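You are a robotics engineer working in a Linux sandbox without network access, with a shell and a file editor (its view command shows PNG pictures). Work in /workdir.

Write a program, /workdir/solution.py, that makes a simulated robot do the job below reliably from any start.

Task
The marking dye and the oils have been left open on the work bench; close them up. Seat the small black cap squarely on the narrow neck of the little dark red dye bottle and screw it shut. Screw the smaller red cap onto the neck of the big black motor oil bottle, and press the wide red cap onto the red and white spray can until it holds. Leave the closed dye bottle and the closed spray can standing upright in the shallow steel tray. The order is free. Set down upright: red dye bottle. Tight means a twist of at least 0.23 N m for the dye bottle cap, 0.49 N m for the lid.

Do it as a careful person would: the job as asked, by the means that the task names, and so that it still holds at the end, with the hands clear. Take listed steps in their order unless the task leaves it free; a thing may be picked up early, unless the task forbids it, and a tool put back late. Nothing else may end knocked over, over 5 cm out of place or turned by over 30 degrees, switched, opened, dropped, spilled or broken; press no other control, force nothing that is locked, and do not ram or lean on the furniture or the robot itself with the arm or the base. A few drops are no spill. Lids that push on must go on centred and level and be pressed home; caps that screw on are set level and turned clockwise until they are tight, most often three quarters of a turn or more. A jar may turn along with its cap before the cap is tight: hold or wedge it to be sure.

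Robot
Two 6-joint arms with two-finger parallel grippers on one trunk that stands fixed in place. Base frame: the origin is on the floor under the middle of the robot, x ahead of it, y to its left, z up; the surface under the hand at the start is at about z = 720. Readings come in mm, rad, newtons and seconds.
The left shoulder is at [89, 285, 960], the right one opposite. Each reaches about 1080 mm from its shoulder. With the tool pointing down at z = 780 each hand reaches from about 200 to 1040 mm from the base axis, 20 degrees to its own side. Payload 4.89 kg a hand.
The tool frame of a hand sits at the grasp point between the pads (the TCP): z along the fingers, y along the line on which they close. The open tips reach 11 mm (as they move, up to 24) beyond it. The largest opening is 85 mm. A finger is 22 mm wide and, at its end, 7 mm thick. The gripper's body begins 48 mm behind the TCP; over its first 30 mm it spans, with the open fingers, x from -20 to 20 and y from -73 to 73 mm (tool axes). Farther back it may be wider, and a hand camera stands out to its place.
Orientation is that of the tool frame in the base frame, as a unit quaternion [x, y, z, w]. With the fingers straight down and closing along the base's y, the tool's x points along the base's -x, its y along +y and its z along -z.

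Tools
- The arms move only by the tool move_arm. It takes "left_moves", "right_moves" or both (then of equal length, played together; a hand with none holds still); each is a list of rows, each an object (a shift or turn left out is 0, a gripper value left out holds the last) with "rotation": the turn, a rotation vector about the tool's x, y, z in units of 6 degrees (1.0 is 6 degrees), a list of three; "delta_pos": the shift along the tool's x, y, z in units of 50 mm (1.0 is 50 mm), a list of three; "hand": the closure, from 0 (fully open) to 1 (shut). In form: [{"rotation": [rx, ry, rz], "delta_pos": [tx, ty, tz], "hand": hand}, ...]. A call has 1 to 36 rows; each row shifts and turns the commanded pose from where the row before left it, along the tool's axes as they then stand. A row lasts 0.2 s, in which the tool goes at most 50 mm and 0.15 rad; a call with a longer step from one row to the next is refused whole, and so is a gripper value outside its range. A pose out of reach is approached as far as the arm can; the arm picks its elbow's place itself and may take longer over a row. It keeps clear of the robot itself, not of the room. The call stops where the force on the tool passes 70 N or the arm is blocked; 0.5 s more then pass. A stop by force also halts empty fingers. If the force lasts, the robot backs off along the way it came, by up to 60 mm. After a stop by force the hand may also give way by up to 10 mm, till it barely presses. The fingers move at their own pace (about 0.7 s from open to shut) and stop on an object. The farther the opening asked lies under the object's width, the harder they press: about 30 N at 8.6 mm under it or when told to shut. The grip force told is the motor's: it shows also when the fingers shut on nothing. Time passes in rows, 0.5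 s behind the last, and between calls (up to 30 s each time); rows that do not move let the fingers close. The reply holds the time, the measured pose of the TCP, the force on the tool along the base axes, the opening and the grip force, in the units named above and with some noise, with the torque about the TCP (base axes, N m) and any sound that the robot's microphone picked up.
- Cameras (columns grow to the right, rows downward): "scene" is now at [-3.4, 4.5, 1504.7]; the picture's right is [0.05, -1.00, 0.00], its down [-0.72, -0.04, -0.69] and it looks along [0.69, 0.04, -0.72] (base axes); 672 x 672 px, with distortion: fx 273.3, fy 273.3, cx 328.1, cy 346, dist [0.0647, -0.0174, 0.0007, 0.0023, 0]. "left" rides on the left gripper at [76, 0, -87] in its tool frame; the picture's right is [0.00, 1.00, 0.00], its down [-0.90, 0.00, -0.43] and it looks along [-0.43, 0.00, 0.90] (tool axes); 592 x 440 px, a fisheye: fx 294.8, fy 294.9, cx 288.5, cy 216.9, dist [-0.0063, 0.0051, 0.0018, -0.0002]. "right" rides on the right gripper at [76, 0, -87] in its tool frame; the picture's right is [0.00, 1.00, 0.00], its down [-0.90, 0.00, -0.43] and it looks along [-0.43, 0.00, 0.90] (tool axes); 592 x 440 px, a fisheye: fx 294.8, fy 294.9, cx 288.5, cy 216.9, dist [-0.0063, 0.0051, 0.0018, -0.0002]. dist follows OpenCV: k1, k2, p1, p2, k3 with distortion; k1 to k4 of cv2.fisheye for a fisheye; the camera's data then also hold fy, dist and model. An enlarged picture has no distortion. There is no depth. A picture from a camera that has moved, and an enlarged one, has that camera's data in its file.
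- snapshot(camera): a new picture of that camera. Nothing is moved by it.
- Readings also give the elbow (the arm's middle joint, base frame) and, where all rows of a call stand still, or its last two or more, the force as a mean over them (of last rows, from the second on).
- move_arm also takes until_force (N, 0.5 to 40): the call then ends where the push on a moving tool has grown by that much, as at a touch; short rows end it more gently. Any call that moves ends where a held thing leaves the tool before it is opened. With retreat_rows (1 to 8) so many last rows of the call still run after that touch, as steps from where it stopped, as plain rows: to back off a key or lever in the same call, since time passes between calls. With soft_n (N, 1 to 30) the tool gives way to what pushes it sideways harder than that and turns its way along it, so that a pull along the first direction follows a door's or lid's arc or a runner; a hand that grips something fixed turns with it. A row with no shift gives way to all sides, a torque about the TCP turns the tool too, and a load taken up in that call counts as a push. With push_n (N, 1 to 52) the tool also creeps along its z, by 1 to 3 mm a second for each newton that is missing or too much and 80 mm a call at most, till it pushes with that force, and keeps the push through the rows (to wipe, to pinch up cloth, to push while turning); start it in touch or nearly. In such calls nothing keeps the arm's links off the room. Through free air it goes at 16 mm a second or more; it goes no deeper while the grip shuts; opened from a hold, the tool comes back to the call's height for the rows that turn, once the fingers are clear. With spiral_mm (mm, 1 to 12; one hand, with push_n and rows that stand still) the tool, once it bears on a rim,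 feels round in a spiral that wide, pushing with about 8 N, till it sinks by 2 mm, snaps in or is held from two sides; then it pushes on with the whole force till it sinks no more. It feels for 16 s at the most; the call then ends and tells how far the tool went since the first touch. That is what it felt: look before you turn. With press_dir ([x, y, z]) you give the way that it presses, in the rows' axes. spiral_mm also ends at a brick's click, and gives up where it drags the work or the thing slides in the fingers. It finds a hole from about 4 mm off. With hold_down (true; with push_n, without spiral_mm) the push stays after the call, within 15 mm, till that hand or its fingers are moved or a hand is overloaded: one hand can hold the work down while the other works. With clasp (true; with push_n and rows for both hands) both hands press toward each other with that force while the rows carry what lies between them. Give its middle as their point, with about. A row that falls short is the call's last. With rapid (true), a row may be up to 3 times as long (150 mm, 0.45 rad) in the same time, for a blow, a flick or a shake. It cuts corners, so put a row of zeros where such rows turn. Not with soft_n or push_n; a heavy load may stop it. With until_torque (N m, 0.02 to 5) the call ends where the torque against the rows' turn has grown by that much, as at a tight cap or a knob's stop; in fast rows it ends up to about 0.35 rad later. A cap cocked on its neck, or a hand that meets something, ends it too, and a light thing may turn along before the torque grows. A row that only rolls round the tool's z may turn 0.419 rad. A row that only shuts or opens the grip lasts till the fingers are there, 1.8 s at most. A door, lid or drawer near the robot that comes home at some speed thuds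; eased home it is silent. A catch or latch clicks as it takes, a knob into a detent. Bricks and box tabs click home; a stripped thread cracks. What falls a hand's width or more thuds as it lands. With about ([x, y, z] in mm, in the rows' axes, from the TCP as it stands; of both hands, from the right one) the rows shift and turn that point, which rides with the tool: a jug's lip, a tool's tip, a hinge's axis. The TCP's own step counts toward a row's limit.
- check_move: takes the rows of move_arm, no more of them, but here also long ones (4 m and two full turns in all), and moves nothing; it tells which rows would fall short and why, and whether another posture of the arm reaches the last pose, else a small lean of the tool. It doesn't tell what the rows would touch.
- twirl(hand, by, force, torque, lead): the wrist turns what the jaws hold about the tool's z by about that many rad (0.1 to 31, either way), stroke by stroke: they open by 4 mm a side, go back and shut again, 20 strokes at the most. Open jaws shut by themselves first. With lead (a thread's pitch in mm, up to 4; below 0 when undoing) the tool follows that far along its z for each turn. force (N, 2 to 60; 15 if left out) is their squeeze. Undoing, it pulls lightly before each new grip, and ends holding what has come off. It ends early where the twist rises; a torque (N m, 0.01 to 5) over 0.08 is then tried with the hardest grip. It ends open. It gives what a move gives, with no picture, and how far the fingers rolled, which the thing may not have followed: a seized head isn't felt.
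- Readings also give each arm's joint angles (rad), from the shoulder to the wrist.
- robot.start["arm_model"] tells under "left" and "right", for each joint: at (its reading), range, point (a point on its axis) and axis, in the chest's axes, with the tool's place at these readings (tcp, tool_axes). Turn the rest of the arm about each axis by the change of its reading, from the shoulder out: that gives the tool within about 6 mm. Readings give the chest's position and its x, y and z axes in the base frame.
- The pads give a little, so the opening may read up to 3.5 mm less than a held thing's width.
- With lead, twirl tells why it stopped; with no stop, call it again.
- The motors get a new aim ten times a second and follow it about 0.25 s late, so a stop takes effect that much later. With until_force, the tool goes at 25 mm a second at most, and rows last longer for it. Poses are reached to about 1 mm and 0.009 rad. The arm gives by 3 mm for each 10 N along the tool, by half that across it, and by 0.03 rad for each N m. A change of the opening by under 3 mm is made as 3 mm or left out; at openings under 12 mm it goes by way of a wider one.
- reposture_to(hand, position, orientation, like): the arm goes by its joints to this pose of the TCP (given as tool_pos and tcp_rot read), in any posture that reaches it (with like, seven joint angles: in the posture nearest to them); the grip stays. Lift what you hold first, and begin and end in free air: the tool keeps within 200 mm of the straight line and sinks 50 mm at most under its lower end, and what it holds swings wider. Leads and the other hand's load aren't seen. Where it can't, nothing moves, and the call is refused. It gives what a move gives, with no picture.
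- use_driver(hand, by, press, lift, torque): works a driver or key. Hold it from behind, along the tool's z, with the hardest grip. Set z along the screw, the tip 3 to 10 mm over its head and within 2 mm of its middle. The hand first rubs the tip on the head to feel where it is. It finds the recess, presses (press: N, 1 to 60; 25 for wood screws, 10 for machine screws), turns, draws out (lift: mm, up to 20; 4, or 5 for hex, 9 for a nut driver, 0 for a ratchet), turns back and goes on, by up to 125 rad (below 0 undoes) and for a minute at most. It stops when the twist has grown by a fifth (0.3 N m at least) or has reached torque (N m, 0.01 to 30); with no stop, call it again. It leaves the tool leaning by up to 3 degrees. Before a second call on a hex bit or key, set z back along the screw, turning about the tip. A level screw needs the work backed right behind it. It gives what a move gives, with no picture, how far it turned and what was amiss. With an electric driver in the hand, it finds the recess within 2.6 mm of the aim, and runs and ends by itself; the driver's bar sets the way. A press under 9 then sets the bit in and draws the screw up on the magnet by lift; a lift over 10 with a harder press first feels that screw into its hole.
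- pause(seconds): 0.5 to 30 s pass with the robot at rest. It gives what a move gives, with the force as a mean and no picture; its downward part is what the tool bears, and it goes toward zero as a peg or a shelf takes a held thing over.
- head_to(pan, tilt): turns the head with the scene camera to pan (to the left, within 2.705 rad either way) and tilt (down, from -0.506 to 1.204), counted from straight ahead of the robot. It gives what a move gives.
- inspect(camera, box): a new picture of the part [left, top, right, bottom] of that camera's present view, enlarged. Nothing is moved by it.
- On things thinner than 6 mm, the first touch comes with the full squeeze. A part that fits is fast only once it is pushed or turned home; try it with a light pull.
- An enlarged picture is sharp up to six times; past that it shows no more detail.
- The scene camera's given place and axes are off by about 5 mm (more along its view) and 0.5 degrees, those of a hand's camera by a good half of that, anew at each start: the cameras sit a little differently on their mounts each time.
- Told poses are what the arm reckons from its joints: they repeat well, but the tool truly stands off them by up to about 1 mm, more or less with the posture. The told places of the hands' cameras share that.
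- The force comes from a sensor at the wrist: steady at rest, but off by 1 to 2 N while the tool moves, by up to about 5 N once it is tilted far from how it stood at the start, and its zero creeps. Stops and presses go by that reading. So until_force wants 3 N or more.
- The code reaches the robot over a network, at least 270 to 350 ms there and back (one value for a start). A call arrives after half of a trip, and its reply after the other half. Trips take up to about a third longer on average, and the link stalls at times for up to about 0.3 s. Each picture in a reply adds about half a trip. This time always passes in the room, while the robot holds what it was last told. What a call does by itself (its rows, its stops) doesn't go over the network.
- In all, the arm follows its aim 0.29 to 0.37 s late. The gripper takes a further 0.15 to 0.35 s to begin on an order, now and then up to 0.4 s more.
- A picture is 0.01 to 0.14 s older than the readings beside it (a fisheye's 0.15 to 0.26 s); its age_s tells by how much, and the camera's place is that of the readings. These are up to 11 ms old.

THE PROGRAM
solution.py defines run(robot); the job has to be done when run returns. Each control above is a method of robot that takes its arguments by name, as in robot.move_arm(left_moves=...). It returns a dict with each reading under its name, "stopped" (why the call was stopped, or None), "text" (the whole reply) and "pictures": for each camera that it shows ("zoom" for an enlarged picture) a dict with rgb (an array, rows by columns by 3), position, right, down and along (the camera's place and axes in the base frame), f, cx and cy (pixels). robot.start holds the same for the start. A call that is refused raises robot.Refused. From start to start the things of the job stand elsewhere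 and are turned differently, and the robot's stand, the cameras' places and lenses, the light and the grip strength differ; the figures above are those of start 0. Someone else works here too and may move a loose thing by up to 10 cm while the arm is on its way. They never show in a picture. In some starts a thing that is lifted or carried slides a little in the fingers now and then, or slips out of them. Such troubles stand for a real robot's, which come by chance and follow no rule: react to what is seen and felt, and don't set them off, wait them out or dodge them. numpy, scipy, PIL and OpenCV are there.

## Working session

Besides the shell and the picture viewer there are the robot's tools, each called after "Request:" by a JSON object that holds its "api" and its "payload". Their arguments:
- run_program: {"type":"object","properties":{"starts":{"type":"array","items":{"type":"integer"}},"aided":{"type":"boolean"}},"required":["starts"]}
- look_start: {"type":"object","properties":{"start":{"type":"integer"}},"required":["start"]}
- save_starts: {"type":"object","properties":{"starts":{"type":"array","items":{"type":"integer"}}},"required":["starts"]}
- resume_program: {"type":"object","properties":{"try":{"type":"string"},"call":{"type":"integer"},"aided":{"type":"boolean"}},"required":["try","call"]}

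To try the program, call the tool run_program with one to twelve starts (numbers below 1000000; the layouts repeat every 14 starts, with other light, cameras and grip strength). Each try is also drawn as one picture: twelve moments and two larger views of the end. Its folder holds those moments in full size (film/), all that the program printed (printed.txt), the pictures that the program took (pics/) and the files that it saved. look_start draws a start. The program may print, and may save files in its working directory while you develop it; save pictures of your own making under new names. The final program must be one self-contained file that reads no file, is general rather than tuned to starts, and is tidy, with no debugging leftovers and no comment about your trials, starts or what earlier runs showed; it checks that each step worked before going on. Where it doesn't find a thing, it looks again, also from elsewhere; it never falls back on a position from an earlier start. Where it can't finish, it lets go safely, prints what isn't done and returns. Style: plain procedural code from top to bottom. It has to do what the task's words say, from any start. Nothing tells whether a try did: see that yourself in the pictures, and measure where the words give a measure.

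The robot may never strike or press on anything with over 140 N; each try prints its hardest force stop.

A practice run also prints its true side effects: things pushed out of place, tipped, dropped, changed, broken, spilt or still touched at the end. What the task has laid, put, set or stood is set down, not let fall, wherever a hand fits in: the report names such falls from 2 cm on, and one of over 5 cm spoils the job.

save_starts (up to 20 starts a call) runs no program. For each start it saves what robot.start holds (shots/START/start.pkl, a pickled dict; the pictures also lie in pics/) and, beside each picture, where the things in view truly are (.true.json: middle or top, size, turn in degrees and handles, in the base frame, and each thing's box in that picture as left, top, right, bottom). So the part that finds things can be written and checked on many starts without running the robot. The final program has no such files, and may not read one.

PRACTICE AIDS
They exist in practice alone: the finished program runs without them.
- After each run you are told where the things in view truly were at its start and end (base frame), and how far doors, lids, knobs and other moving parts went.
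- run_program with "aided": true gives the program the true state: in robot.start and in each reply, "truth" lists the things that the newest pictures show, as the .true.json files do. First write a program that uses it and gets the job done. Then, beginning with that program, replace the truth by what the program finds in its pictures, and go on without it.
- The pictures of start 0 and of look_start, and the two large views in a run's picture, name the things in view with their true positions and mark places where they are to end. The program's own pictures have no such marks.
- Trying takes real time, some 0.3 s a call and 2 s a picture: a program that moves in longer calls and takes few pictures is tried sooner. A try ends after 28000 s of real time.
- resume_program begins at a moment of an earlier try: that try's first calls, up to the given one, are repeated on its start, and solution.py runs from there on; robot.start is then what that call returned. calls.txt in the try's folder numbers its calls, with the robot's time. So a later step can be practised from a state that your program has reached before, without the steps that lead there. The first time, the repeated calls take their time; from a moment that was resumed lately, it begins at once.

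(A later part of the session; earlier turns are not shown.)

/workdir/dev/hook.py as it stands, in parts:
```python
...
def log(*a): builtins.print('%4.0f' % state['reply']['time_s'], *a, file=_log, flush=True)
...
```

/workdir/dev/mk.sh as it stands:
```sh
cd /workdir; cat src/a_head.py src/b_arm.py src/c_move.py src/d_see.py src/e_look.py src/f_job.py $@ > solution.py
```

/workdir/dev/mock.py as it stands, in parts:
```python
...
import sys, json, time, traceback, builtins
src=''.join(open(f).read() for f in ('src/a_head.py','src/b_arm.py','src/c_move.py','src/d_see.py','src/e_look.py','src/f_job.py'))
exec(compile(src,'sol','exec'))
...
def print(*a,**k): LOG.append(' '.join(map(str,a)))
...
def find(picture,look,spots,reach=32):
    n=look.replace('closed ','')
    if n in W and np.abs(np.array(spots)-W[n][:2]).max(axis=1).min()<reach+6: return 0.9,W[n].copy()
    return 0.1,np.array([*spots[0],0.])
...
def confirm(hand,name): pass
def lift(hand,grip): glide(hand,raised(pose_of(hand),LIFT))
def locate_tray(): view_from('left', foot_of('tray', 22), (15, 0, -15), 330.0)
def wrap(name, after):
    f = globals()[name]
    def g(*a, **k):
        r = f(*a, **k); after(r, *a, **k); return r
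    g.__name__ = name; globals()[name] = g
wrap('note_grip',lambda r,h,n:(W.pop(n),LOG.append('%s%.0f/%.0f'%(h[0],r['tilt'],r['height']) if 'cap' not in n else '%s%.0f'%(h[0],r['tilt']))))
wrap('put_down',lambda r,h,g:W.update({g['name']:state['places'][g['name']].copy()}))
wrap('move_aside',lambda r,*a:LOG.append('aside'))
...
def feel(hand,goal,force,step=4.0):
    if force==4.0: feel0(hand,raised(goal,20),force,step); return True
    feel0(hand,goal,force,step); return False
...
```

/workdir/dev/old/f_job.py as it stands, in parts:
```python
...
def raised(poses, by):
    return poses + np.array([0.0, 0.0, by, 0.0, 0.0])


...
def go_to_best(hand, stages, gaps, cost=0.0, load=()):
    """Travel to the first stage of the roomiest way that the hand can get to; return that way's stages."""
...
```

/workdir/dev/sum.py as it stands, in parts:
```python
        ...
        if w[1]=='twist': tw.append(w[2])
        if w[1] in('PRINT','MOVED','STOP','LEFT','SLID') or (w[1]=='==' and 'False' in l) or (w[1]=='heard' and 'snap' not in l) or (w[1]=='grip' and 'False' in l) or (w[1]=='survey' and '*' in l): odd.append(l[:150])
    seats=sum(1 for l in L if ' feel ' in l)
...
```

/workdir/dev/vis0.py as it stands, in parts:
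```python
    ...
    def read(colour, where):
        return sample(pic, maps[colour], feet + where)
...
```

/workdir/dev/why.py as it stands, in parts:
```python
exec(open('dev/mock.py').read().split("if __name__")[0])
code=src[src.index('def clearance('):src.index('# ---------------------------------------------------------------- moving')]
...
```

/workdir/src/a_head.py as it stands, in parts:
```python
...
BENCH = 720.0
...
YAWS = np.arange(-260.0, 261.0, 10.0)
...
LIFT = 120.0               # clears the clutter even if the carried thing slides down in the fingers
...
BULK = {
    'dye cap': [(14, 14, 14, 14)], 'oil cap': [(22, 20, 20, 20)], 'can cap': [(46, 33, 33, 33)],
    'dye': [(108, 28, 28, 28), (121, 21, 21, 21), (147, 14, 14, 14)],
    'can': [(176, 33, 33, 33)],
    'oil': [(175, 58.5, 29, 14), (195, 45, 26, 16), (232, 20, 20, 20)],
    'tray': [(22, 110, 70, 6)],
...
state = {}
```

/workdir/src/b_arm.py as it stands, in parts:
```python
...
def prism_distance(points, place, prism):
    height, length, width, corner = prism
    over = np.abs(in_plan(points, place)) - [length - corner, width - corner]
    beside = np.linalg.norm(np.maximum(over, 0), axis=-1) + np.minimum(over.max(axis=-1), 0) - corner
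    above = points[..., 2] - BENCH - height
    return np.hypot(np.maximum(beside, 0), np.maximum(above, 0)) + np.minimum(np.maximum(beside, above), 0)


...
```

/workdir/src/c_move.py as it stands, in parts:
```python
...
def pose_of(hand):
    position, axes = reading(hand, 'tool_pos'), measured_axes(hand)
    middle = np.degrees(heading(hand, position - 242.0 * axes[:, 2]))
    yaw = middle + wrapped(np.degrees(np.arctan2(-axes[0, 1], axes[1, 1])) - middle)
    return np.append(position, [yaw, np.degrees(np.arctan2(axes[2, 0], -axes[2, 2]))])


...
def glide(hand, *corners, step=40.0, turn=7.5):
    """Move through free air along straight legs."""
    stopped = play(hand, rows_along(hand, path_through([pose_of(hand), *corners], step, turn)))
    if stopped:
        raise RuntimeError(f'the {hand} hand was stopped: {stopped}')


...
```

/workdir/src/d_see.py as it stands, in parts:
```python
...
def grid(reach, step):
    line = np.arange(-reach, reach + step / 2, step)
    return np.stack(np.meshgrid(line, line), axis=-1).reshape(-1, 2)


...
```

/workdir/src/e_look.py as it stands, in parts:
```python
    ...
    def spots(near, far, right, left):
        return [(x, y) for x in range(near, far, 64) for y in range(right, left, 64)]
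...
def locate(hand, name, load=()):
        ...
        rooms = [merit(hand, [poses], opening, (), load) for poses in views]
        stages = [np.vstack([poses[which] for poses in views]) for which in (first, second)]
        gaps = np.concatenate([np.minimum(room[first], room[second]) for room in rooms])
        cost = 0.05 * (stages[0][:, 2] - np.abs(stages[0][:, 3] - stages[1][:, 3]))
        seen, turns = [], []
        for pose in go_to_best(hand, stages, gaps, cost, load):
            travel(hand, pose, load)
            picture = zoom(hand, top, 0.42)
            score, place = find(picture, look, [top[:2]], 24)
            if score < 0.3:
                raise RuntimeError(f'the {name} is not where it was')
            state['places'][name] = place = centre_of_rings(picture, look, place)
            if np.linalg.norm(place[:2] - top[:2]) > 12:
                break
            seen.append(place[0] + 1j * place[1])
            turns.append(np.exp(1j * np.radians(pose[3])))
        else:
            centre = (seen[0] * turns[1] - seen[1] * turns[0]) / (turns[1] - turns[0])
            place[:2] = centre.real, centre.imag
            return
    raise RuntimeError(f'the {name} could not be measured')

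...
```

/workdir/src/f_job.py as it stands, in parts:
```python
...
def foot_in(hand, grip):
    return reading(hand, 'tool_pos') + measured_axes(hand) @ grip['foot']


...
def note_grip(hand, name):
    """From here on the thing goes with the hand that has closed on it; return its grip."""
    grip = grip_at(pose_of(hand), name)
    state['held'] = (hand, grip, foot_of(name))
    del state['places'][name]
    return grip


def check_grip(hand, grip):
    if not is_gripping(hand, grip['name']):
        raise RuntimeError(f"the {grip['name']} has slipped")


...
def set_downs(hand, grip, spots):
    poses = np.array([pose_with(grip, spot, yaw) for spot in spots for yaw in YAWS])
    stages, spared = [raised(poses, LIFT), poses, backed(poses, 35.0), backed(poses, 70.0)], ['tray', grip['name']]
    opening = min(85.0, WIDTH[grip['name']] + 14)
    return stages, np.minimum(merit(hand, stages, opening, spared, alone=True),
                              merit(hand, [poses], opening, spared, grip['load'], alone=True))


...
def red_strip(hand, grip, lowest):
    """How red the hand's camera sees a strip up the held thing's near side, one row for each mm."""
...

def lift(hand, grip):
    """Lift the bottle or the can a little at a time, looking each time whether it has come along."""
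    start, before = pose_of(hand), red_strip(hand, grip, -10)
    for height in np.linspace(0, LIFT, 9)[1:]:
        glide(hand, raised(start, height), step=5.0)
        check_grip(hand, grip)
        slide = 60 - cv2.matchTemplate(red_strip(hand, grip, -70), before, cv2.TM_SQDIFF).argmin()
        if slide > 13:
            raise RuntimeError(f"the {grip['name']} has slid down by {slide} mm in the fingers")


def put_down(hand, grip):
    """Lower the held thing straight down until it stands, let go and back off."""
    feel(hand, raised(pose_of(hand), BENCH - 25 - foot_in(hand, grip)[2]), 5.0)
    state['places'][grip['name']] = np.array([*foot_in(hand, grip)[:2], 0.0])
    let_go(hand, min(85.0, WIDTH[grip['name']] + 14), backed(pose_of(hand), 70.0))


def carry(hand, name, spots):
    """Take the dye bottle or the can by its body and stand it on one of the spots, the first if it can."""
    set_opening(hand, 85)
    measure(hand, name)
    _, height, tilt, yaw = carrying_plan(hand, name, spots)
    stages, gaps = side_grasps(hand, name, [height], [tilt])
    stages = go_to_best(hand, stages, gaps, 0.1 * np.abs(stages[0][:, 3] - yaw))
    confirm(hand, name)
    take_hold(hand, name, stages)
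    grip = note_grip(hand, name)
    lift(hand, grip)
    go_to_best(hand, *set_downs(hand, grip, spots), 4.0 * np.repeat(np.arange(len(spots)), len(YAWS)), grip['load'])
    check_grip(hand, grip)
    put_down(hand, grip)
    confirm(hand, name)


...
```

View /workdir/runs/031_start32/film.png

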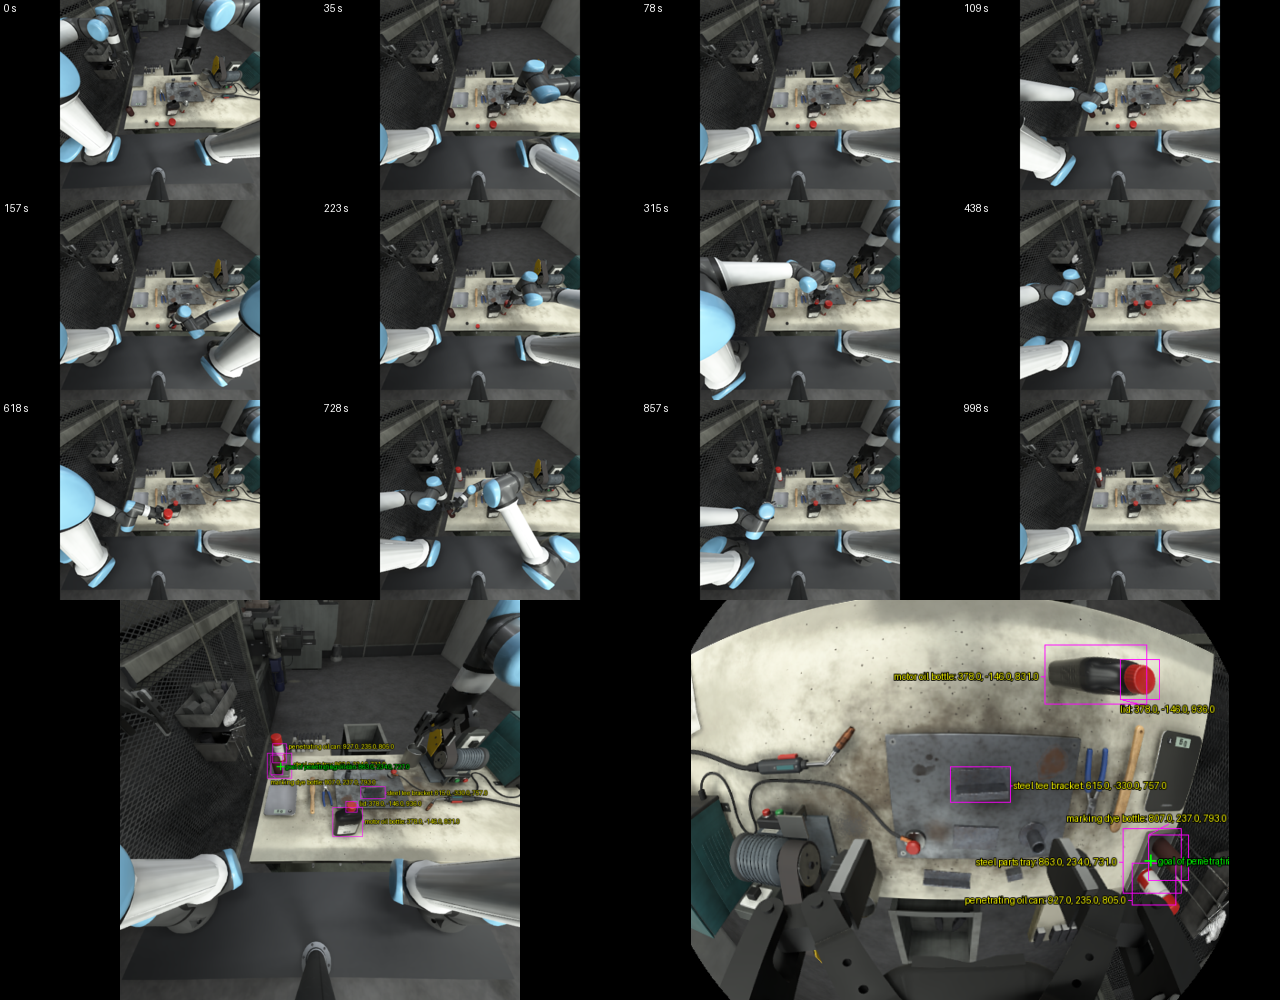

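Request:
{"api": "run_program", "payload": {"starts": [31,43,44,45,46,47,48,49,50,51,52,55], "aided": true}}

```text
start 31: the program ran to its end; ended at 946 s after 542 calls; force stops 0; side effects: none; picture: runs/032_start31/film.png
truly, at the start (base frame, mm): marking dye bottle middle [293.0, 103.0, 789.0], turned 18.0 degrees; steel parts tray middle [797.0, 202.0, 731.0], turned 112.0 degrees; motor oil bottle middle [362.0, -115.0, 831.0], turned -65.0 degrees; penetrating oil can middle [259.0, -250.0, 801.0], turned -62.0 degrees; steel tee bracket middle [565.0, -330.0, 757.0], turned -86.0 degrees; bench scale middle [505.0, 190.0, 729.0], turned -90.0 degrees; bench scale tare button middle [419.0, 135.0, 739.0], slid to -0.0 (shut 0.0, open 2.0); wire brush middle [530.0, 15.0, 740.0], turned 0.0 degrees
truly, at the end (base frame, mm): marking dye bottle middle [777.0, 256.0, 793.0], turned -26.0 degrees; steel parts tray middle [797.0, 202.0, 731.0], turned 112.0 degrees; motor oil bottle middle [362.0, -114.0, 831.0], turned -65.0 degrees; penetrating oil can middle [823.0, 146.0, 805.0], turned 95.0 degrees; lid middle [362.0, -114.0, 936.0], turned 7.0 degrees; steel tee bracket middle [565.0, -330.0, 757.0], turned -86.0 degrees; worn dressing stone middle [815.0, 525.0, 1059.0], turned -65.0 degrees
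truly, parts that move: bench scale tare button slides from 0 (shut) to 2 (open) mm: -0 at the start, -0 to -0 on the way, -0 at the end
stand_in_tray: the dye has slid down by 39 mm in the fingers

start 43: the program ran to its end; ended at 962 s after 557 calls; force stops 0; side effects: none; picture: runs/032_start43/film.png
truly, at the start (base frame, mm): marking dye bottle middle [332.0, 238.0, 789.0], turned 5.0 degrees; steel parts tray middle [715.0, 205.0, 731.0], turned -88.0 degrees; motor oil bottle middle [341.0, 72.0, 831.0], turned 103.0 degrees; penetrating oil can middle [358.0, -118.0, 801.0], turned -31.0 degrees; worn dressing stone middle [765.0, 525.0, 1059.0], turned -65.0 degrees; worn dressing stone middle [780.0, 600.0, 1055.0], turned -100.0 degrees; worn dressing stone middle [865.0, 555.0, 1057.0], turned -55.0 degrees; grease tin lid middle [765.0, 612.0, 926.0], turned -90.0 degrees; sanding drum middle [945.0, 522.0, 1051.0], turned -90.0 degrees; grease tin middle [765.0, 612.0, 867.0], turned -90.0 degrees; sanding drum middle [940.0, 615.0, 1065.0], turned -90.0 degrees; wad of cotton waste middle [935.0, 521.0, 951.0]; long tee wrench middle [753.0, 454.0, 790.0], turned -104.0 degrees; pliers middle [552.0, -28.0, 728.0], turned 5.0 degrees; middle tee wrench middle [830.0, 444.0, 805.0], turned -52.0 degrees; wire brush middle [535.0, 60.0, 740.0], turned 0.0 degrees
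truly, at the end (base frame, mm): marking dye bottle middle [719.0, 261.0, 793.0], turned 75.0 degrees; steel parts tray middle [715.0, 205.0, 731.0], turned -88.0 degrees; motor oil bottle middle [341.0, 71.0, 831.0], turned 103.0 degrees; penetrating oil can middle [717.0, 147.0, 805.0], turned -22.0 degrees; worn dressing stone middle [765.0, 525.0, 1059.0], turned -65.0 degrees; steel tee bracket middle [515.0, -330.0, 757.0], turned -86.0 degrees; worn dressing stone middle [780.0, 600.0, 1055.0], turned -100.0 degrees; earth magnet middle [648.0, -476.0, 755.0], turned -115.0 degrees; steel base plate middle [645.0, -335.0, 736.0], turned -93.0 degrees
truly, parts that move: bench scale tare button slides from 0 (shut) to 2 (open) mm: -0 at the start, -0 to -0 on the way, -0 at the end

start 44: the program ran to its end; ended at 898 s after 536 calls; force stops 0; side effects: none; picture: runs/032_start44/film.png
truly, at the start (base frame, mm): marking dye bottle middle [335.0, 273.0, 789.0], turned 95.0 degrees; steel parts tray middle [799.0, 208.0, 731.0], turned 95.0 degrees; motor oil bottle middle [365.0, -15.0, 831.0], turned -115.0 degrees; penetrating oil can middle [326.0, -181.0, 801.0], turned 97.0 degrees; steel pipe foot middle [640.0, -150.0, 759.0], turned -90.0 degrees; worn dressing stone middle [765.0, 575.0, 1059.0], turned -65.0 degrees; pliers middle [589.0, -23.0, 728.0], turned 5.0 degrees; steel tee bracket middle [515.0, -280.0, 757.0], turned -86.0 degrees; bench scale tare button middle [461.0, 185.0, 739.0], slid to -0.0 (shut 0.0, open 2.0); bench scale middle [547.0, 240.0, 729.0], turned -90.0 degrees; steel base plate middle [645.0, -285.0, 736.0], turned -93.0 degrees; wire brush middle [572.0, 65.0, 740.0], turned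 0.0 degrees
truly, at the end (base frame, mm): marking dye bottle middle [794.0, 269.0, 793.0], turned 45.0 degrees; steel parts tray middle [799.0, 208.0, 731.0], turned 95.0 degrees; motor oil bottle middle [365.0, -16.0, 831.0], turned -115.0 degrees; penetrating oil can middle [807.0, 152.0, 805.0], turned -133.0 degrees; worn dressing stone middle [765.0, 575.0, 1059.0], turned -65.0 degrees; steel tee bracket middle [515.0, -280.0, 757.0], turned -86.0 degrees; lid middle [365.0, -16.0, 936.0], turned 9.0 degrees; earth magnet middle [648.0, -426.0, 755.0], turned -115.0 degrees; drive wheel middle [650.0, -665.0, 850.0], turned to 0.0 degrees (shut 0.0, open 360.0)
truly, parts that move: bench scale tare button slides from 0 (shut) to 2 (open) mm: -0 at the start, -0 to -0 on the way, -0 at the end; drive wheel turns from 0 (shut) to 360 (open) degrees: 0 at the start, 0 to 0 on the way, 0 at the end

start 45: the program ran to its end; ended at 930 s after 515 calls; force stops 0; side effects: none; picture: runs/032_start45/film.png
truly, at the start (base frame, mm): marking dye bottle middle [293.0, 103.0, 789.0], turned 18.0 degrees; steel parts tray middle [797.0, 202.0, 731.0], turned 112.0 degrees; motor oil bottle middle [362.0, -115.0, 831.0], turned -65.0 degrees; penetrating oil can middle [259.0, -250.0, 801.0], turned -62.0 degrees; bench scale middle [505.0, 190.0, 729.0], turned -90.0 degrees; bench scale tare button middle [419.0, 135.0, 739.0], slid to -0.0 (shut 0.0, open 2.0); wire brush middle [530.0, 15.0, 740.0], turned 0.0 degrees; worn dressing stone middle [815.0, 525.0, 1059.0], turned -65.0 degrees; steel tee bracket middle [565.0, -330.0, 757.0], turned -86.0 degrees; earth magnet middle [698.0, -476.0, 755.0], turned -115.0 degrees
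truly, at the end (base frame, mm): marking dye bottle middle [776.0, 253.0, 793.0], turned -23.0 degrees; steel parts tray middle [797.0, 202.0, 731.0], turned 112.0 degrees; motor oil bottle middle [363.0, -113.0, 831.0], turned -66.0 degrees; penetrating oil can middle [816.0, 146.0, 805.0], turned 89.0 degrees; lid middle [363.0, -113.0, 936.0], turned 7.0 degrees; steel tee bracket middle [565.0, -330.0, 757.0], turned -86.0 degrees; worn dressing stone middle [815.0, 525.0, 1059.0], turned -65.0 degrees
truly, parts that move: bench scale tare button slides from 0 (shut) to 2 (open) mm: -0 at the start, -0 to -0 on the way, -0 at the end

start 46: the program ran to its end; ended at 985 s after 580 calls; force stops 0; side effects: none; picture: runs/032_start46/film.png
truly, at the start (base frame, mm): marking dye bottle middle [380.0, 252.0, 789.0], turned 131.0 degrees; steel parts tray middle [863.0, 234.0, 731.0], turned 1.0 degrees; motor oil bottle middle [377.0, -145.0, 831.0], turned 96.0 degrees; penetrating oil can middle [410.0, -267.0, 801.0], turned 86.0 degrees; bench scale tare button middle [488.0, 135.0, 739.0], slid to -0.0 (shut 0.0, open 2.0); bench scale middle [574.0, 190.0, 729.0], turned -90.0 degrees; wire brush middle [599.0, 15.0, 740.0], turned 0.0 degrees; pliers middle [616.0, -73.0, 728.0], turned 5.0 degrees; dye bottle cap middle [294.0, 100.0, 727.0], turned -90.0 degrees
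truly, at the end (base frame, mm): marking dye bottle middle [804.0, 237.0, 793.0], turned 131.0 degrees; steel parts tray middle [863.0, 234.0, 731.0], turned 1.0 degrees; motor oil bottle middle [376.0, -144.0, 831.0], turned 96.0 degrees; penetrating oil can middle [921.0, 237.0, 805.0], turned 38.0 degrees; lid middle [376.0, -144.0, 936.0], turned 8.0 degrees; steel tee bracket middle [615.0, -330.0, 757.0], turned -86.0 degrees
truly, parts that move: bench scale tare button slides from 0 (shut) to 2 (open) mm: -0 at the start, -0 to -0 on the way, -0 at the end; feed slide switch turns from 0 (shut) to 90 (open) degrees: 0 at the start, 0 to 0 on the way, 0 at the end

start 47: the program ran to its end; ended at 908 s after 503 calls; force stops 0; side effects: none; picture: runs/032_start47/film.png
truly, at the start (base frame, mm): marking dye bottle middle [352.0, 244.0, 789.0], turned 35.0 degrees; steel parts tray middle [847.0, 251.0, 731.0], turned -81.0 degrees; motor oil bottle middle [428.0, 49.0, 831.0], turned 75.0 degrees; penetrating oil can middle [422.0, -363.0, 801.0], turned -84.0 degrees; steel tee bracket middle [565.0, -280.0, 757.0], turned -86.0 degrees; worn dressing stone middle [815.0, 575.0, 1059.0], turned -65.0 degrees; bench scale tare button middle [522.0, 185.0, 739.0], slid to -0.0 (shut 0.0, open 2.0); bench scale middle [608.0, 240.0, 729.0], turned -90.0 degrees; steel pipe foot middle [690.0, -150.0, 759.0], turned -90.0 degrees
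truly, at the end (base frame, mm): marking dye bottle middle [857.0, 193.0, 793.0], turned 35.0 degrees; steel parts tray middle [847.0, 251.0, 731.0], turned -81.0 degrees; motor oil bottle middle [429.0, 49.0, 831.0], turned 74.0 degrees; penetrating oil can middle [836.0, 310.0, 805.0], turned -14.0 degrees; steel tee bracket middle [565.0, -280.0, 757.0], turned -86.0 degrees
truly, parts that move: bench scale tare button slides from 0 (shut) to 2 (open) mm: -0 at the start, -0 to -0 on the way, -0 at the end; drive wheel turns from 0 (shut) to 360 (open) degrees: 0 at the start, 0 to 0 on the way, 0 at the end; torch trigger slides from 0 (shut) to 5 (open) mm: -0 at the start, -0 to -0 on the way, -0 at the end; bench grinder start button slides from 0 (shut) to 5 (open) mm: -0 at the start, -0 to -0 on the way, -0 at the end

start 48: the program ran to its end; ended at 914 s after 515 calls; force stops 0; side effects: none; picture: runs/032_start48/film.png
truly, at the start (base frame, mm): marking dye bottle middle [268.0, 288.0, 789.0], turned -84.0 degrees; steel parts tray middle [827.0, 184.0, 731.0], turned -86.0 degrees; motor oil bottle middle [320.0, 57.0, 831.0], turned 64.0 degrees; penetrating oil can middle [380.0, -105.0, 801.0], turned 109.0 degrees; worn dressing stone middle [815.0, 575.0, 1059.0], turned -65.0 degrees; bench scale middle [530.0, 240.0, 729.0], turned -90.0 degrees; worn dressing stone middle [830.0, 650.0, 1055.0], turned -100.0 degrees; bench scale tare button middle [444.0, 185.0, 739.0], slid to -0.0 (shut 0.0, open 2.0); long tee wrench middle [803.0, 504.0, 790.0], turned -104.0 degrees; grease tin lid middle [815.0, 662.0, 926.0], turned -90.0 degrees; worn dressing stone middle [915.0, 605.0, 1057.0], turned -55.0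 degrees; pliers middle [572.0, -23.0, 728.0], turned 5.0 degrees; middle tee wrench middle [880.0, 494.0, 805.0], turned -52.0 degrees
truly, at the end (base frame, mm): marking dye bottle middle [825.0, 240.0, 793.0], turned -154.0 degrees; steel parts tray middle [827.0, 184.0, 731.0], turned -86.0 degrees; motor oil bottle middle [317.0, 55.0, 831.0], turned 64.0 degrees; penetrating oil can middle [833.0, 123.0, 805.0], turned -157.0 degrees; steel tee bracket middle [565.0, -280.0, 757.0], turned -86.0 degrees
truly, parts that move: bench scale tare button slides from 0 (shut) to 2 (open) mm: -0 at the start, -0 to -0 on the way, -0 at the end

start 49: the program ran to its end; ended at 867 s after 506 calls; force stops 0; side effects: none; picture: runs/032_start49/film.png
truly, at the start (base frame, mm): marking dye bottle middle [264.0, 204.0, 789.0], turned -90.0 degrees; steel parts tray middle [878.0, 250.0, 731.0], turned 92.0 degrees; motor oil bottle middle [455.0, -84.0, 831.0], turned 128.0 degrees; penetrating oil can middle [383.0, -218.0, 801.0], turned 12.0 degrees; bench scale tare button middle [562.0, 185.0, 739.0], slid to -0.0 (shut 0.0, open 2.0); bench scale middle [648.0, 240.0, 729.0], turned -90.0 degrees; dye bottle cap middle [368.0, 150.0, 727.0], turned -90.0 degrees
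truly, at the end (base frame, mm): marking dye bottle middle [881.0, 188.0, 793.0], turned -91.0 degrees; steel parts tray middle [878.0, 250.0, 731.0], turned 92.0 degrees; motor oil bottle middle [454.0, -85.0, 831.0], turned 128.0 degrees; penetrating oil can middle [875.0, 313.0, 805.0], turned 113.0 degrees; lid middle [454.0, -85.0, 936.0], turned 7.0 degrees; steel tee bracket middle [615.0, -280.0, 757.0], turned -86.0 degrees
truly, parts that move: bench scale tare button slides from 0 (shut) to 2 (open) mm: -0 at the start, -0 to -0 on the way, -0 at the end

start 50: the program ran to its end; ended at 865 s after 509 calls; force stops 0; side effects: none; picture: runs/032_start50/film.png
truly, at the start (base frame, mm): marking dye bottle middle [312.0, 133.0, 789.0], turned 2.0 degrees; steel parts tray middle [831.0, 167.0, 731.0], turned -99.0 degrees; motor oil bottle middle [388.0, -51.0, 831.0], turned 26.0 degrees; penetrating oil can middle [310.0, -222.0, 801.0], turned 74.0 degrees; wire brush middle [551.0, 65.0, 740.0], turned 0.0 degrees; bench scale tare button middle [440.0, 185.0, 739.0], slid to -0.0 (shut 0.0, open 2.0); bench scale middle [526.0, 240.0, 729.0], turned -90.0 degrees; pliers middle [568.0, -23.0, 728.0], turned 5.0 degrees; steel tee bracket middle [565.0, -280.0, 757.0], turned -86.0 degrees; steel pipe foot middle [690.0, -150.0, 759.0], turned -90.0 degrees
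truly, at the end (base frame, mm): marking dye bottle middle [842.0, 224.0, 793.0], turned -59.0 degrees; steel parts tray middle [831.0, 167.0, 731.0], turned -99.0 degrees; motor oil bottle middle [388.0, -53.0, 831.0], turned 25.0 degrees; penetrating oil can middle [824.0, 112.0, 805.0], turned -177.0 degrees; lid middle [388.0, -53.0, 936.0], turned 9.0 degrees; steel tee bracket middle [565.0, -280.0, 757.0], turned -86.0 degrees
truly, parts that move: bench scale tare button slides from 0 (shut) to 2 (open) mm: -0 at the start, -0 to -0 on the way, -0 at the end

start 51: the program ran to its end; ended at 944 s after 537 calls; force stops 0; side effects: none; picture: runs/032_start51/film.png
truly, at the start (base frame, mm): marking dye bottle middle [388.0, 215.0, 789.0], turned -12.0 degrees; steel parts tray middle [844.0, 160.0, 731.0], turned -94.0 degrees; motor oil bottle middle [412.0, -117.0, 831.0], turned 82.0 degrees; penetrating oil can middle [228.0, -239.0, 801.0], turned -36.0 degrees; steel tee bracket middle [565.0, -330.0, 757.0], turned -86.0 degrees; steel base plate middle [695.0, -335.0, 736.0], turned -93.0 degrees; steel pipe foot middle [690.0, -200.0, 759.0], turned -90.0 degrees; worn dressing stone middle [815.0, 525.0, 1059.0], turned -65.0 degrees; earth magnet middle [698.0, -476.0, 755.0], turned -115.0 degrees; bench scale tare button middle [503.0, 135.0, 739.0], slid to -0.0 (shut 0.0, open 2.0)
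truly, at the end (base frame, mm): marking dye bottle middle [854.0, 217.0, 793.0], turned -22.0 degrees; steel parts tray middle [844.0, 160.0, 731.0], turned -94.0 degrees; motor oil bottle middle [412.0, -118.0, 831.0], turned 81.0 degrees; penetrating oil can middle [843.0, 100.0, 805.0], turned 14.0 degrees; lid middle [412.0, -118.0, 936.0], turned -2.0 degrees; steel tee bracket middle [565.0, -330.0, 757.0], turned -86.0 degrees; worn dressing stone middle [815.0, 525.0, 1059.0], turned -65.0 degrees
truly, parts that move: bench scale tare button slides from 0 (shut) to 2 (open) mm: -0 at the start, -0 to -0 on the way, -0 at the end

start 52: the program ran to its end; ended at 892 s after 509 calls; force stops 0; side effects: none; picture: runs/032_start52/film.png
truly, at the start (base frame, mm): marking dye bottle middle [293.0, 159.0, 789.0], turned -167.0 degrees; steel parts tray middle [830.0, 156.0, 731.0], turned -179.0 degrees; motor oil bottle middle [349.0, -44.0, 831.0], turned 87.0 degrees; penetrating oil can middle [415.0, -371.0, 801.0], turned 88.0 degrees; bench scale tare button middle [508.0, 85.0, 739.0], slid to -0.0 (shut 0.0, open 2.0); bench scale middle [594.0, 140.0, 729.0], turned -90.0 degrees; steel tee bracket middle [565.0, -380.0, 757.0], turned -86.0 degrees; wire brush middle [619.0, -35.0, 740.0], turned 0.0 degrees; worn dressing stone middle [815.0, 475.0, 1059.0], turned -65.0 degrees; dye bottle cap middle [314.0, 50.0, 727.0], turned -90.0 degrees
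truly, at the end (base frame, mm): marking dye bottle middle [768.0, 153.0, 793.0], turned -168.0 degrees; steel parts tray middle [830.0, 156.0, 731.0], turned -179.0 degrees; motor oil bottle middle [348.0, -43.0, 831.0], turned 87.0 degrees; penetrating oil can middle [886.0, 158.0, 805.0], turned -171.0 degrees; steel tee bracket middle [565.0, -380.0, 757.0], turned -86.0 degrees; lid middle [348.0, -43.0, 936.0], turned 8.0 degrees; worn dressing stone middle [815.0, 475.0, 1059.0], turned -65.0 degrees
truly, parts that move: bench scale tare button slides from 0 (shut) to 2 (open) mm: -0 at the start, -0 to -0 on the way, -0 at the end; drive wheel turns from 0 (shut) to 360 (open) degrees: 0 at the start, 0 to 0 on the way, 0 at the end

start 55: the program ran to its end; ended at 902 s after 515 calls; force stops 0; side effects: none; picture: runs/032_start55/film.png
truly, at the start (base frame, mm): marking dye bottle middle [263.0, 187.0, 789.0], turned -9.0 degrees; steel parts tray middle [900.0, 184.0, 731.0], turned -86.0 degrees; motor oil bottle middle [409.0, 84.0, 831.0], turned 102.0 degrees; penetrating oil can middle [466.0, -104.0, 801.0], turned -46.0 degrees; bench scale tare button middle [524.0, 183.0, 739.0], slid to -0.0 (shut 0.0, open 2.0); pliers middle [652.0, -25.0, 728.0], turned 5.0 degrees; bench scale middle [610.0, 238.0, 729.0], turned -90.0 degrees; steel pipe foot middle [740.0, -200.0, 759.0], turned -90.0 degrees; steel tee bracket middle [615.0, -330.0, 757.0], turned -86.0 degrees; lid middle [310.0, -92.0, 743.0], turned -90.0 degrees; wire brush middle [635.0, 63.0, 740.0], turned 0.0 degrees
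truly, at the end (base frame, mm): marking dye bottle middle [898.0, 245.0, 793.0], turned -88.0 degrees; steel parts tray middle [900.0, 184.0, 731.0], turned -86.0 degrees; motor oil bottle middle [410.0, 84.0, 831.0], turned 101.0 degrees; penetrating oil can middle [903.0, 126.0, 805.0], turned -76.0 degrees; steel tee bracket middle [615.0, -330.0, 757.0], turned -86.0 degrees
truly, parts that move: bench scale tare button slides from 0 (shut) to 2 (open) mm: -0 at the start, -0 to -0 on the way, -0 at the end
```

```bash
cd /workdir; python dev/sum.py runs/032_* | grep -v "SLID .* cap" | cut -c1-220
```

```text
032_start31 t 946 err0.9 tw 0.37 0.77 pulls c-0 (3.2) o15 o0 d4 d-7 low l:oil cap* 0.51; c:oil cap 0.52; s:oil cap 0.52; t:tray* 0.57
      524 SLID can [3.5 0.5 2.3] tilt 1 l [ 793.4  253.1 1132.8    5.   -60.6] F[ 0.4 -0.6 -3.6] w65.1 g33
      527 SLID can [ 5.9 -0.9  3.4] tilt 2 l [816.1 150.6 956.6 -40.3 -60.5] F[ 0.2 -0.5 -1.7] w65.1 g33
      722 SLID dye [28.9 -0.1 31.2] tilt 0 l [287.   96.9 843.2  60.3 -44.5] F[ 0.1  0.1 -1.8] w53.8 g34
      723 PRINT stand_in_tray: the dye has slid down by 39 mm in the fingers
      723 == stand_in_tray dye False 
032_start43 t 961 err1.0 tw 0.34 0.77 pulls c-0 (2.8) o14 o-2 d7 d-1 (2.5) low l:can* 0.60; c:closed dye 0.50; s:oil cap 0.62; t:tray* 0.56
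      812 SLID dye [3.3 0.  3. ] tilt 2 l [ 331.9  242.3  859.2 -100.2  -45.1] F[-0.3  0.  -5.1] w54.1 g33
032_start44 t 898 err0.6 tw 0.35 0.73 pulls c-0 (2.7) o15 o0 d7 d-0 d-0 (1.9) low l:oil* 0.62; c:closed dye 0.60; s:closed oil 0.55; t:tray* 0.57
032_start45 t 930 err0.9 tw 0.35 0.79 pulls c-0 (3.7) o16 o-0 d7 d-1 (2.6) low l:oil cap* 0.53; c:closed dye 0.54; s:oil cap 0.53; t:tray* 0.59
032_start46 t 985 err1.3 tw 0.34 0.77 pulls c-0 (3.1) o16 o0 d7 d-0 (2.8) low l:oil* 0.51; c:closed dye 0.55; s:closed oil 0.65; t:tray* 0.66
032_start47 t 908 err0.7 tw 0.35 0.75 pulls c-0 (2.8) o16 o-0 d7 d-0 (2.2) low l:can* 0.60; c:closed dye 0.62; s:closed oil 0.62; t:tray* 0.60
032_start48 t 914 err0.7 tw 0.37 0.72 pulls c-0 (3.1) o10 o-8 d5 d-2 (2.4) low l:can* 0.64; c:closed dye 0.50; s:closed oil 0.60; t:tray* 0.57
      554 SLID can [-2.9  0.2  1.7] tilt 1 l [ 383.3 -100.2  928.6   49.9   61.8] F[ 3.2 -0.4 -3.6] w65.1 g37
032_start49 t 866 err1.3 tw 0.40 0.83 pulls c-0 (3.4) o16 o0 d7 d-1 (2.9) low l:can 0.60; c:closed dye 0.60; s:closed oil 0.56; t:tray* 0.66
032_start50 t 865 err1.1 tw 0.38 0.72 pulls c-1 (3.6) o15 o-0 d6 d-1 (2.8) low l:can* 0.65; c:closed dye 0.58; s:closed oil 0.55; t:tray* 0.56
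032_start51 t 944 err0.9 tw 0.36 0.75 pulls c-0 (2.8) o16 o0 d7 d-0 (2.6) low l:oil* 0.60; c:closed dye 0.60; s:closed oil 0.63; t:tray* 0.53
032_start52 t 892 err0.9 tw 0.35 0.75 pulls c-0 (2.6) o15 o0 d7 d-0 (2.5) low l:can* 0.58; c:closed dye 0.50; s:closed oil 0.65; t:tray* 0.61
032_start55 t 902 err0.8 tw 0.38 0.75 pulls c-0 (2.7) o16 o-0 d7 d-0 (2.9) low l:can* 0.56; c:closed dye 0.59; s:closed oil 0.64; t:tray* 0.66
```

```bash
cd /workdir; python - <<'EOF'
import glob,re,ast,json,numpy as np,collections
first=collections.defaultdict(dict)
for d in sorted(glob.glob('runs/02[2-6]_*')+glob.glob('runs/03[12]_*')):
    try: L=open(d+'/log.txt').read().splitlines()
    except: continue
    s=int(d.split('start')[1]); seen={}
    for l in L:
        m=re.match(r'\s*\d+ locate . (.*?) \[\s*(\S+)\s+(\S+)',l)
        if m and m[1] not in seen: seen[m[1]]=np.array([float(m[2]),float(m[3])])
    for k,v in seen.items(): first[(s%14,k)][d[5:]]=v
    if '/032' in d:
        E=ast.literal_eval(L[-1].split('END ')[1])
        print(d[5:],*['%s %s %s t%s;'%(k,np.round(np.subtract(E[k+' cap'][0],E[k][0])).astype(int),E[k+' cap'][0][2],E[k+' cap'][1]) for k in ('dye','oil','can')])
for k,v in sorted(first.items()):
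    a=np.array(list(v.values())); dev=np.linalg.norm(a-np.median(a,axis=0),axis=1)
    if dev.max()>5: print(k,v)
EOF
grep -E "touch dye|pull|grip dye cap" runs/032_start44/log.txt | cut -c1-170 | sed -n 3,14p
```

```text
032_start31 dye [ 0  0 67] 860.0 t0; oil [  0   0 105] 936.0 t0; can [ 0  0 72] 877.0 t0;
032_start43 dye [ 0  0 67] 860.0 t0; oil [  0   0 105] 936.0 t0; can [ 0  0 72] 877.0 t0;
032_start44 dye [ 0  0 67] 860.0 t0; oil [  0   0 105] 936.0 t0; can [ 0  0 72] 877.0 t0;
032_start45 dye [ 0  0 67] 860.0 t0; oil [  0   0 105] 936.0 t0; can [ 0  0 72] 877.0 t0;
032_start46 dye [ 0  0 67] 860.0 t0; oil [  0   0 105] 936.0 t0; can [ 0  0 72] 877.0 t0;
032_start47 dye [ 0  0 67] 860.0 t0; oil [  0   0 105] 936.0 t0; can [ 0  0 72] 877.0 t0;
032_start48 dye [ 0  0 67] 860.0 t0; oil [  0   0 105] 936.0 t0; can [ 0  0 72] 877.0 t0;
032_start49 dye [ 0  0 67] 860.0 t0; oil [  0   0 105] 936.0 t0; can [ 0  0 72] 877.0 t0;
032_start50 dye [ 0  0 67] 860.0 t0; oil [  0   0 105] 936.0 t0; can [ 0  0 72] 877.0 t0;
032_start51 dye [ 0  0 67] 860.0 t0; oil [  0   0 105] 936.0 t0; can [ 0  0 72] 877.0 t0;
032_start52 dye [ 0  0 67] 860.0 t0; oil [  0   0 105] 936.0 t0; can [ 0  0 72] 877.0 t0;
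032_start55 dye [ 0  0 67] 860.0 t0; oil [  0   0 105] 936.0 t0; can [ 0  0 72] 877.0 t0;
 370 grip dye cap True l [ 267.2  150.6  744.9 -180.3    0.3] F[-1.1  0.2  2.5] w27.5 g35
 374 grip dye cap True l [ 266.9  150.5  814.4 -179.9   -0.1] F[-0.2  0.5  0.9] w27.5 g35
 409 grip dye cap True l [333.7 270.4 897.4 159.9   0.3] F[-0.3  1.1  1.8] w27.5 g35
 412 touch dye [-1.4 -2.9  6.8] tilt 0
 416 pull False 0.1 [-0.5  0.   0.4  0.1] l [333.7 270.4 888.3 159.9   0.3] F[-0.4 -0.2  0.8] w27.5 g34
 422 grip dye cap True l [335.1 273.6 887.5 160.    0.5] F[-0.6  0.9  1.8] w27.5 g35
 425 touch dye [ 0.7  0.2 -0.5] tilt 0
 436 pull False 0.9 [0.9 1.1 0.9] l [335.3 273.6 883.2 160.    0.5] F[-0.9  1.5  0. ] w27.5 g35
 442 grip dye cap True l [334.1 273.4 888.3 160.    0.5] F[-0.3  0.3 -1.3] w27.5 g35
 445 touch dye [-0.8 -0.5 -0.4] tilt 0
 458 pull True 1.9 [1.5 1.6 1.9] l [334.8 273.4 876.5 160.    0.5] F[-0.3  0.3 -0.2] w27.5 g35
 607 grip dye cap True l [333.7 273.7 876.6  20.1  -0.2] F[-0.7  0.5  1.8] w27.3 g35
```

```bash
cd /workdir; cp -r src dev/old/src_032; python - <<'EOF'
def sub(a, b):
    global s
    assert s.count(a) == 1, a
    s = s.replace(a, b)
s = open('src/f_job.py').read()
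sub('''def lift(hand, grip):
    """Lift the bottle or the can a little at a time, looking each time whether it has come along."""
    start, before = pose_of(hand), red_strip(hand, grip, -10)
    for height in np.linspace(0, LIFT, 9)[1:]:
        glide(hand, raised(start, height), step=5.0)
        check_grip(hand, grip)
        slide = 60 - cv2.matchTemplate(red_strip(hand, grip, -70), before, cv2.TM_SQDIFF).argmin()
        if slide > 13:
            raise RuntimeError(f"the {grip['name']} has slid down by {slide} mm in the fingers")


def put_down(hand, grip):
    """Lower the held thing straight down until it stands, let go and back off."""
    feel(hand, raised(pose_of(hand), BENCH - 25 - foot_in(hand, grip)[2]), 5.0)
    state['places']''', '''def slide_in(hand, grip):
    """How far the bottle or the can has slid down in the fingers since they closed on it."""
    return 60 - cv2.matchTemplate(red_strip(hand, grip, -70), grip['strip'], cv2.TM_SQDIFF).argmin()


def lift(hand, name):
    """Lift the bottle or the can a little at a time, looking whether it comes along; return its grip."""
    start, grip = pose_of(hand), note_grip(hand, name)
    grip['strip'] = red_strip(hand, grip, -10)
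    for height in np.linspace(0, LIFT, 9)[1:]:
        glide(hand, raised(start, height), step=5.0)
        check_grip(hand, grip)
        if slide_in(hand, grip) > 13:
            raise RuntimeError(f'the {name} has slid down in the fingers')
    return grip


def touch_down(hand, grip):
    feel(hand, raised(pose_of(hand), BENCH - 25 - foot_in(hand, grip)[2]), 5.0)


def leave_standing(hand, grip):
    state['places']''')
sub('''    grip = note_grip(hand, name)
    lift(hand, grip)
    go_to_best(hand, *set_downs(hand, grip, spots), 4.0 * np.repeat(np.arange(len(spots)), len(YAWS)), grip['load'])
    check_grip(hand, grip)
    put_down(hand, grip)
''', '''    grip = lift(hand, name)
    rank = np.repeat(np.arange(len(spots)), len(YAWS))
    above = go_to_best(hand, *set_downs(hand, grip, spots), 4.0 * rank, grip['load'])[0]
    check_grip(hand, grip)
    touch_down(hand, grip)
    if foot_in(hand, grip)[2] - slide_in(hand, grip) > spots[0][2] + 10:
        glide(hand, above, step=10.0)
        raise RuntimeError(f'something is in the way under the {name}')
    leave_standing(hand, grip)
''')
sub('''            put_down(hand, grip)
        else:''', '''            touch_down(hand, grip)
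            leave_standing(hand, grip)
        else:''')
open('src/f_job.py', 'w').write(s)

s = open('src/e_look.py').read()
sub('''            score, place = find(picture, look, [top[:2]], 24)
            if score < 0.3:
                raise RuntimeError(f'the {name} is not where it was')
''', '''            score, place = find(picture, look, [top[:2]], 24)
            if score < 0.3:
                score, place = find(picture, look, top[:2] + grid(48, 48), 24)
                if score < 0.45:
                    raise RuntimeError(f'the {name} is not where it was')
''')
open('src/e_look.py', 'w').write(s)

s = open('dev/mock.py').read()
sub("def lift(hand,grip): glide(hand,raised(pose_of(hand),LIFT))", "def red_strip(*a): pass\ndef slide_in(*a): return 0")
sub("wrap('put_down'", "wrap('leave_standing'")
open('dev/mock.py', 'w').write(s)
EOF
cat > dev/fault.py <<'EOF'


# ---- dev: make believe that things were moved, by corrupting the remembered places
DONE = set()
def shove(tag, name, lo, hi):
    if tag in DONE: return
    DONE.add(tag)
    rng = np.random.default_rng(int(abs(state['robot'].start['left_tool_pos'][0]) * 10) + len(DONE))
    P = state['places']
    for _ in range(200):
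        a = rng.uniform(0, 6.28); d = rng.uniform(lo, hi) * np.array([np.cos(a), np.sin(a)]); q = P[name][:2] + d
        if name == 'tray' or (200 < q[0] < 480 and q[1] < 320 and all(prism_distance(np.array([*q, 720.]), P[k], BULK[k][0]) > BULK[name][0][1] + 25 for k in P if k != name)): break
    P[name][:2] = q; log('FAULT', tag, name, d)
def before(name, f):
    g0 = globals()[name]
    def g(*a, **k):
        f(*a, **k); return g0(*a, **k)
    g.__name__ = name; globals()[name] = g
before('pick_cap', lambda h, c: c != 'oil cap' and shove('pick ' + c, c, 35, 100))
before('seat_cap', lambda h, g, v: shove('seat ' + v, v, 35, 100))
_ts = tray_spot
def tray_spot(name):
    spot = _ts(name)
    if 'tray' + name not in DONE and name == 'dye':
        DONE.add('tray' + name); yaw = np.radians(state['places']['tray'][2]); n = np.array([-np.sin(yaw), np.cos(yaw), 0])
        spot = spot - 58 * n * np.sign(n @ [1, 0.3, 0]); log('FAULT tray', spot)
    return spot
_measure = measure
def measure(hand, name):
    _measure(hand, name)
    if name in state['closed']: shove('after measure ' + name, name, 15, 45)
EOF
sed -i "s/if w\[1\] in('PRINT',/if w[1] in('FAULT','PRINT',/" dev/sum.py
python dev/mock.py 4 | cut -c1-200; sh dev/mk.sh dev/hook.py dev/fault.py
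```

```text
4  ok ['r-7', 'l0', 'l0', 'r-60/112', 'aside', 'l-60/112', 'dye l/100', 'l-45/79', 'oil l/280'] sim 765 calls 272 cpu 12
```

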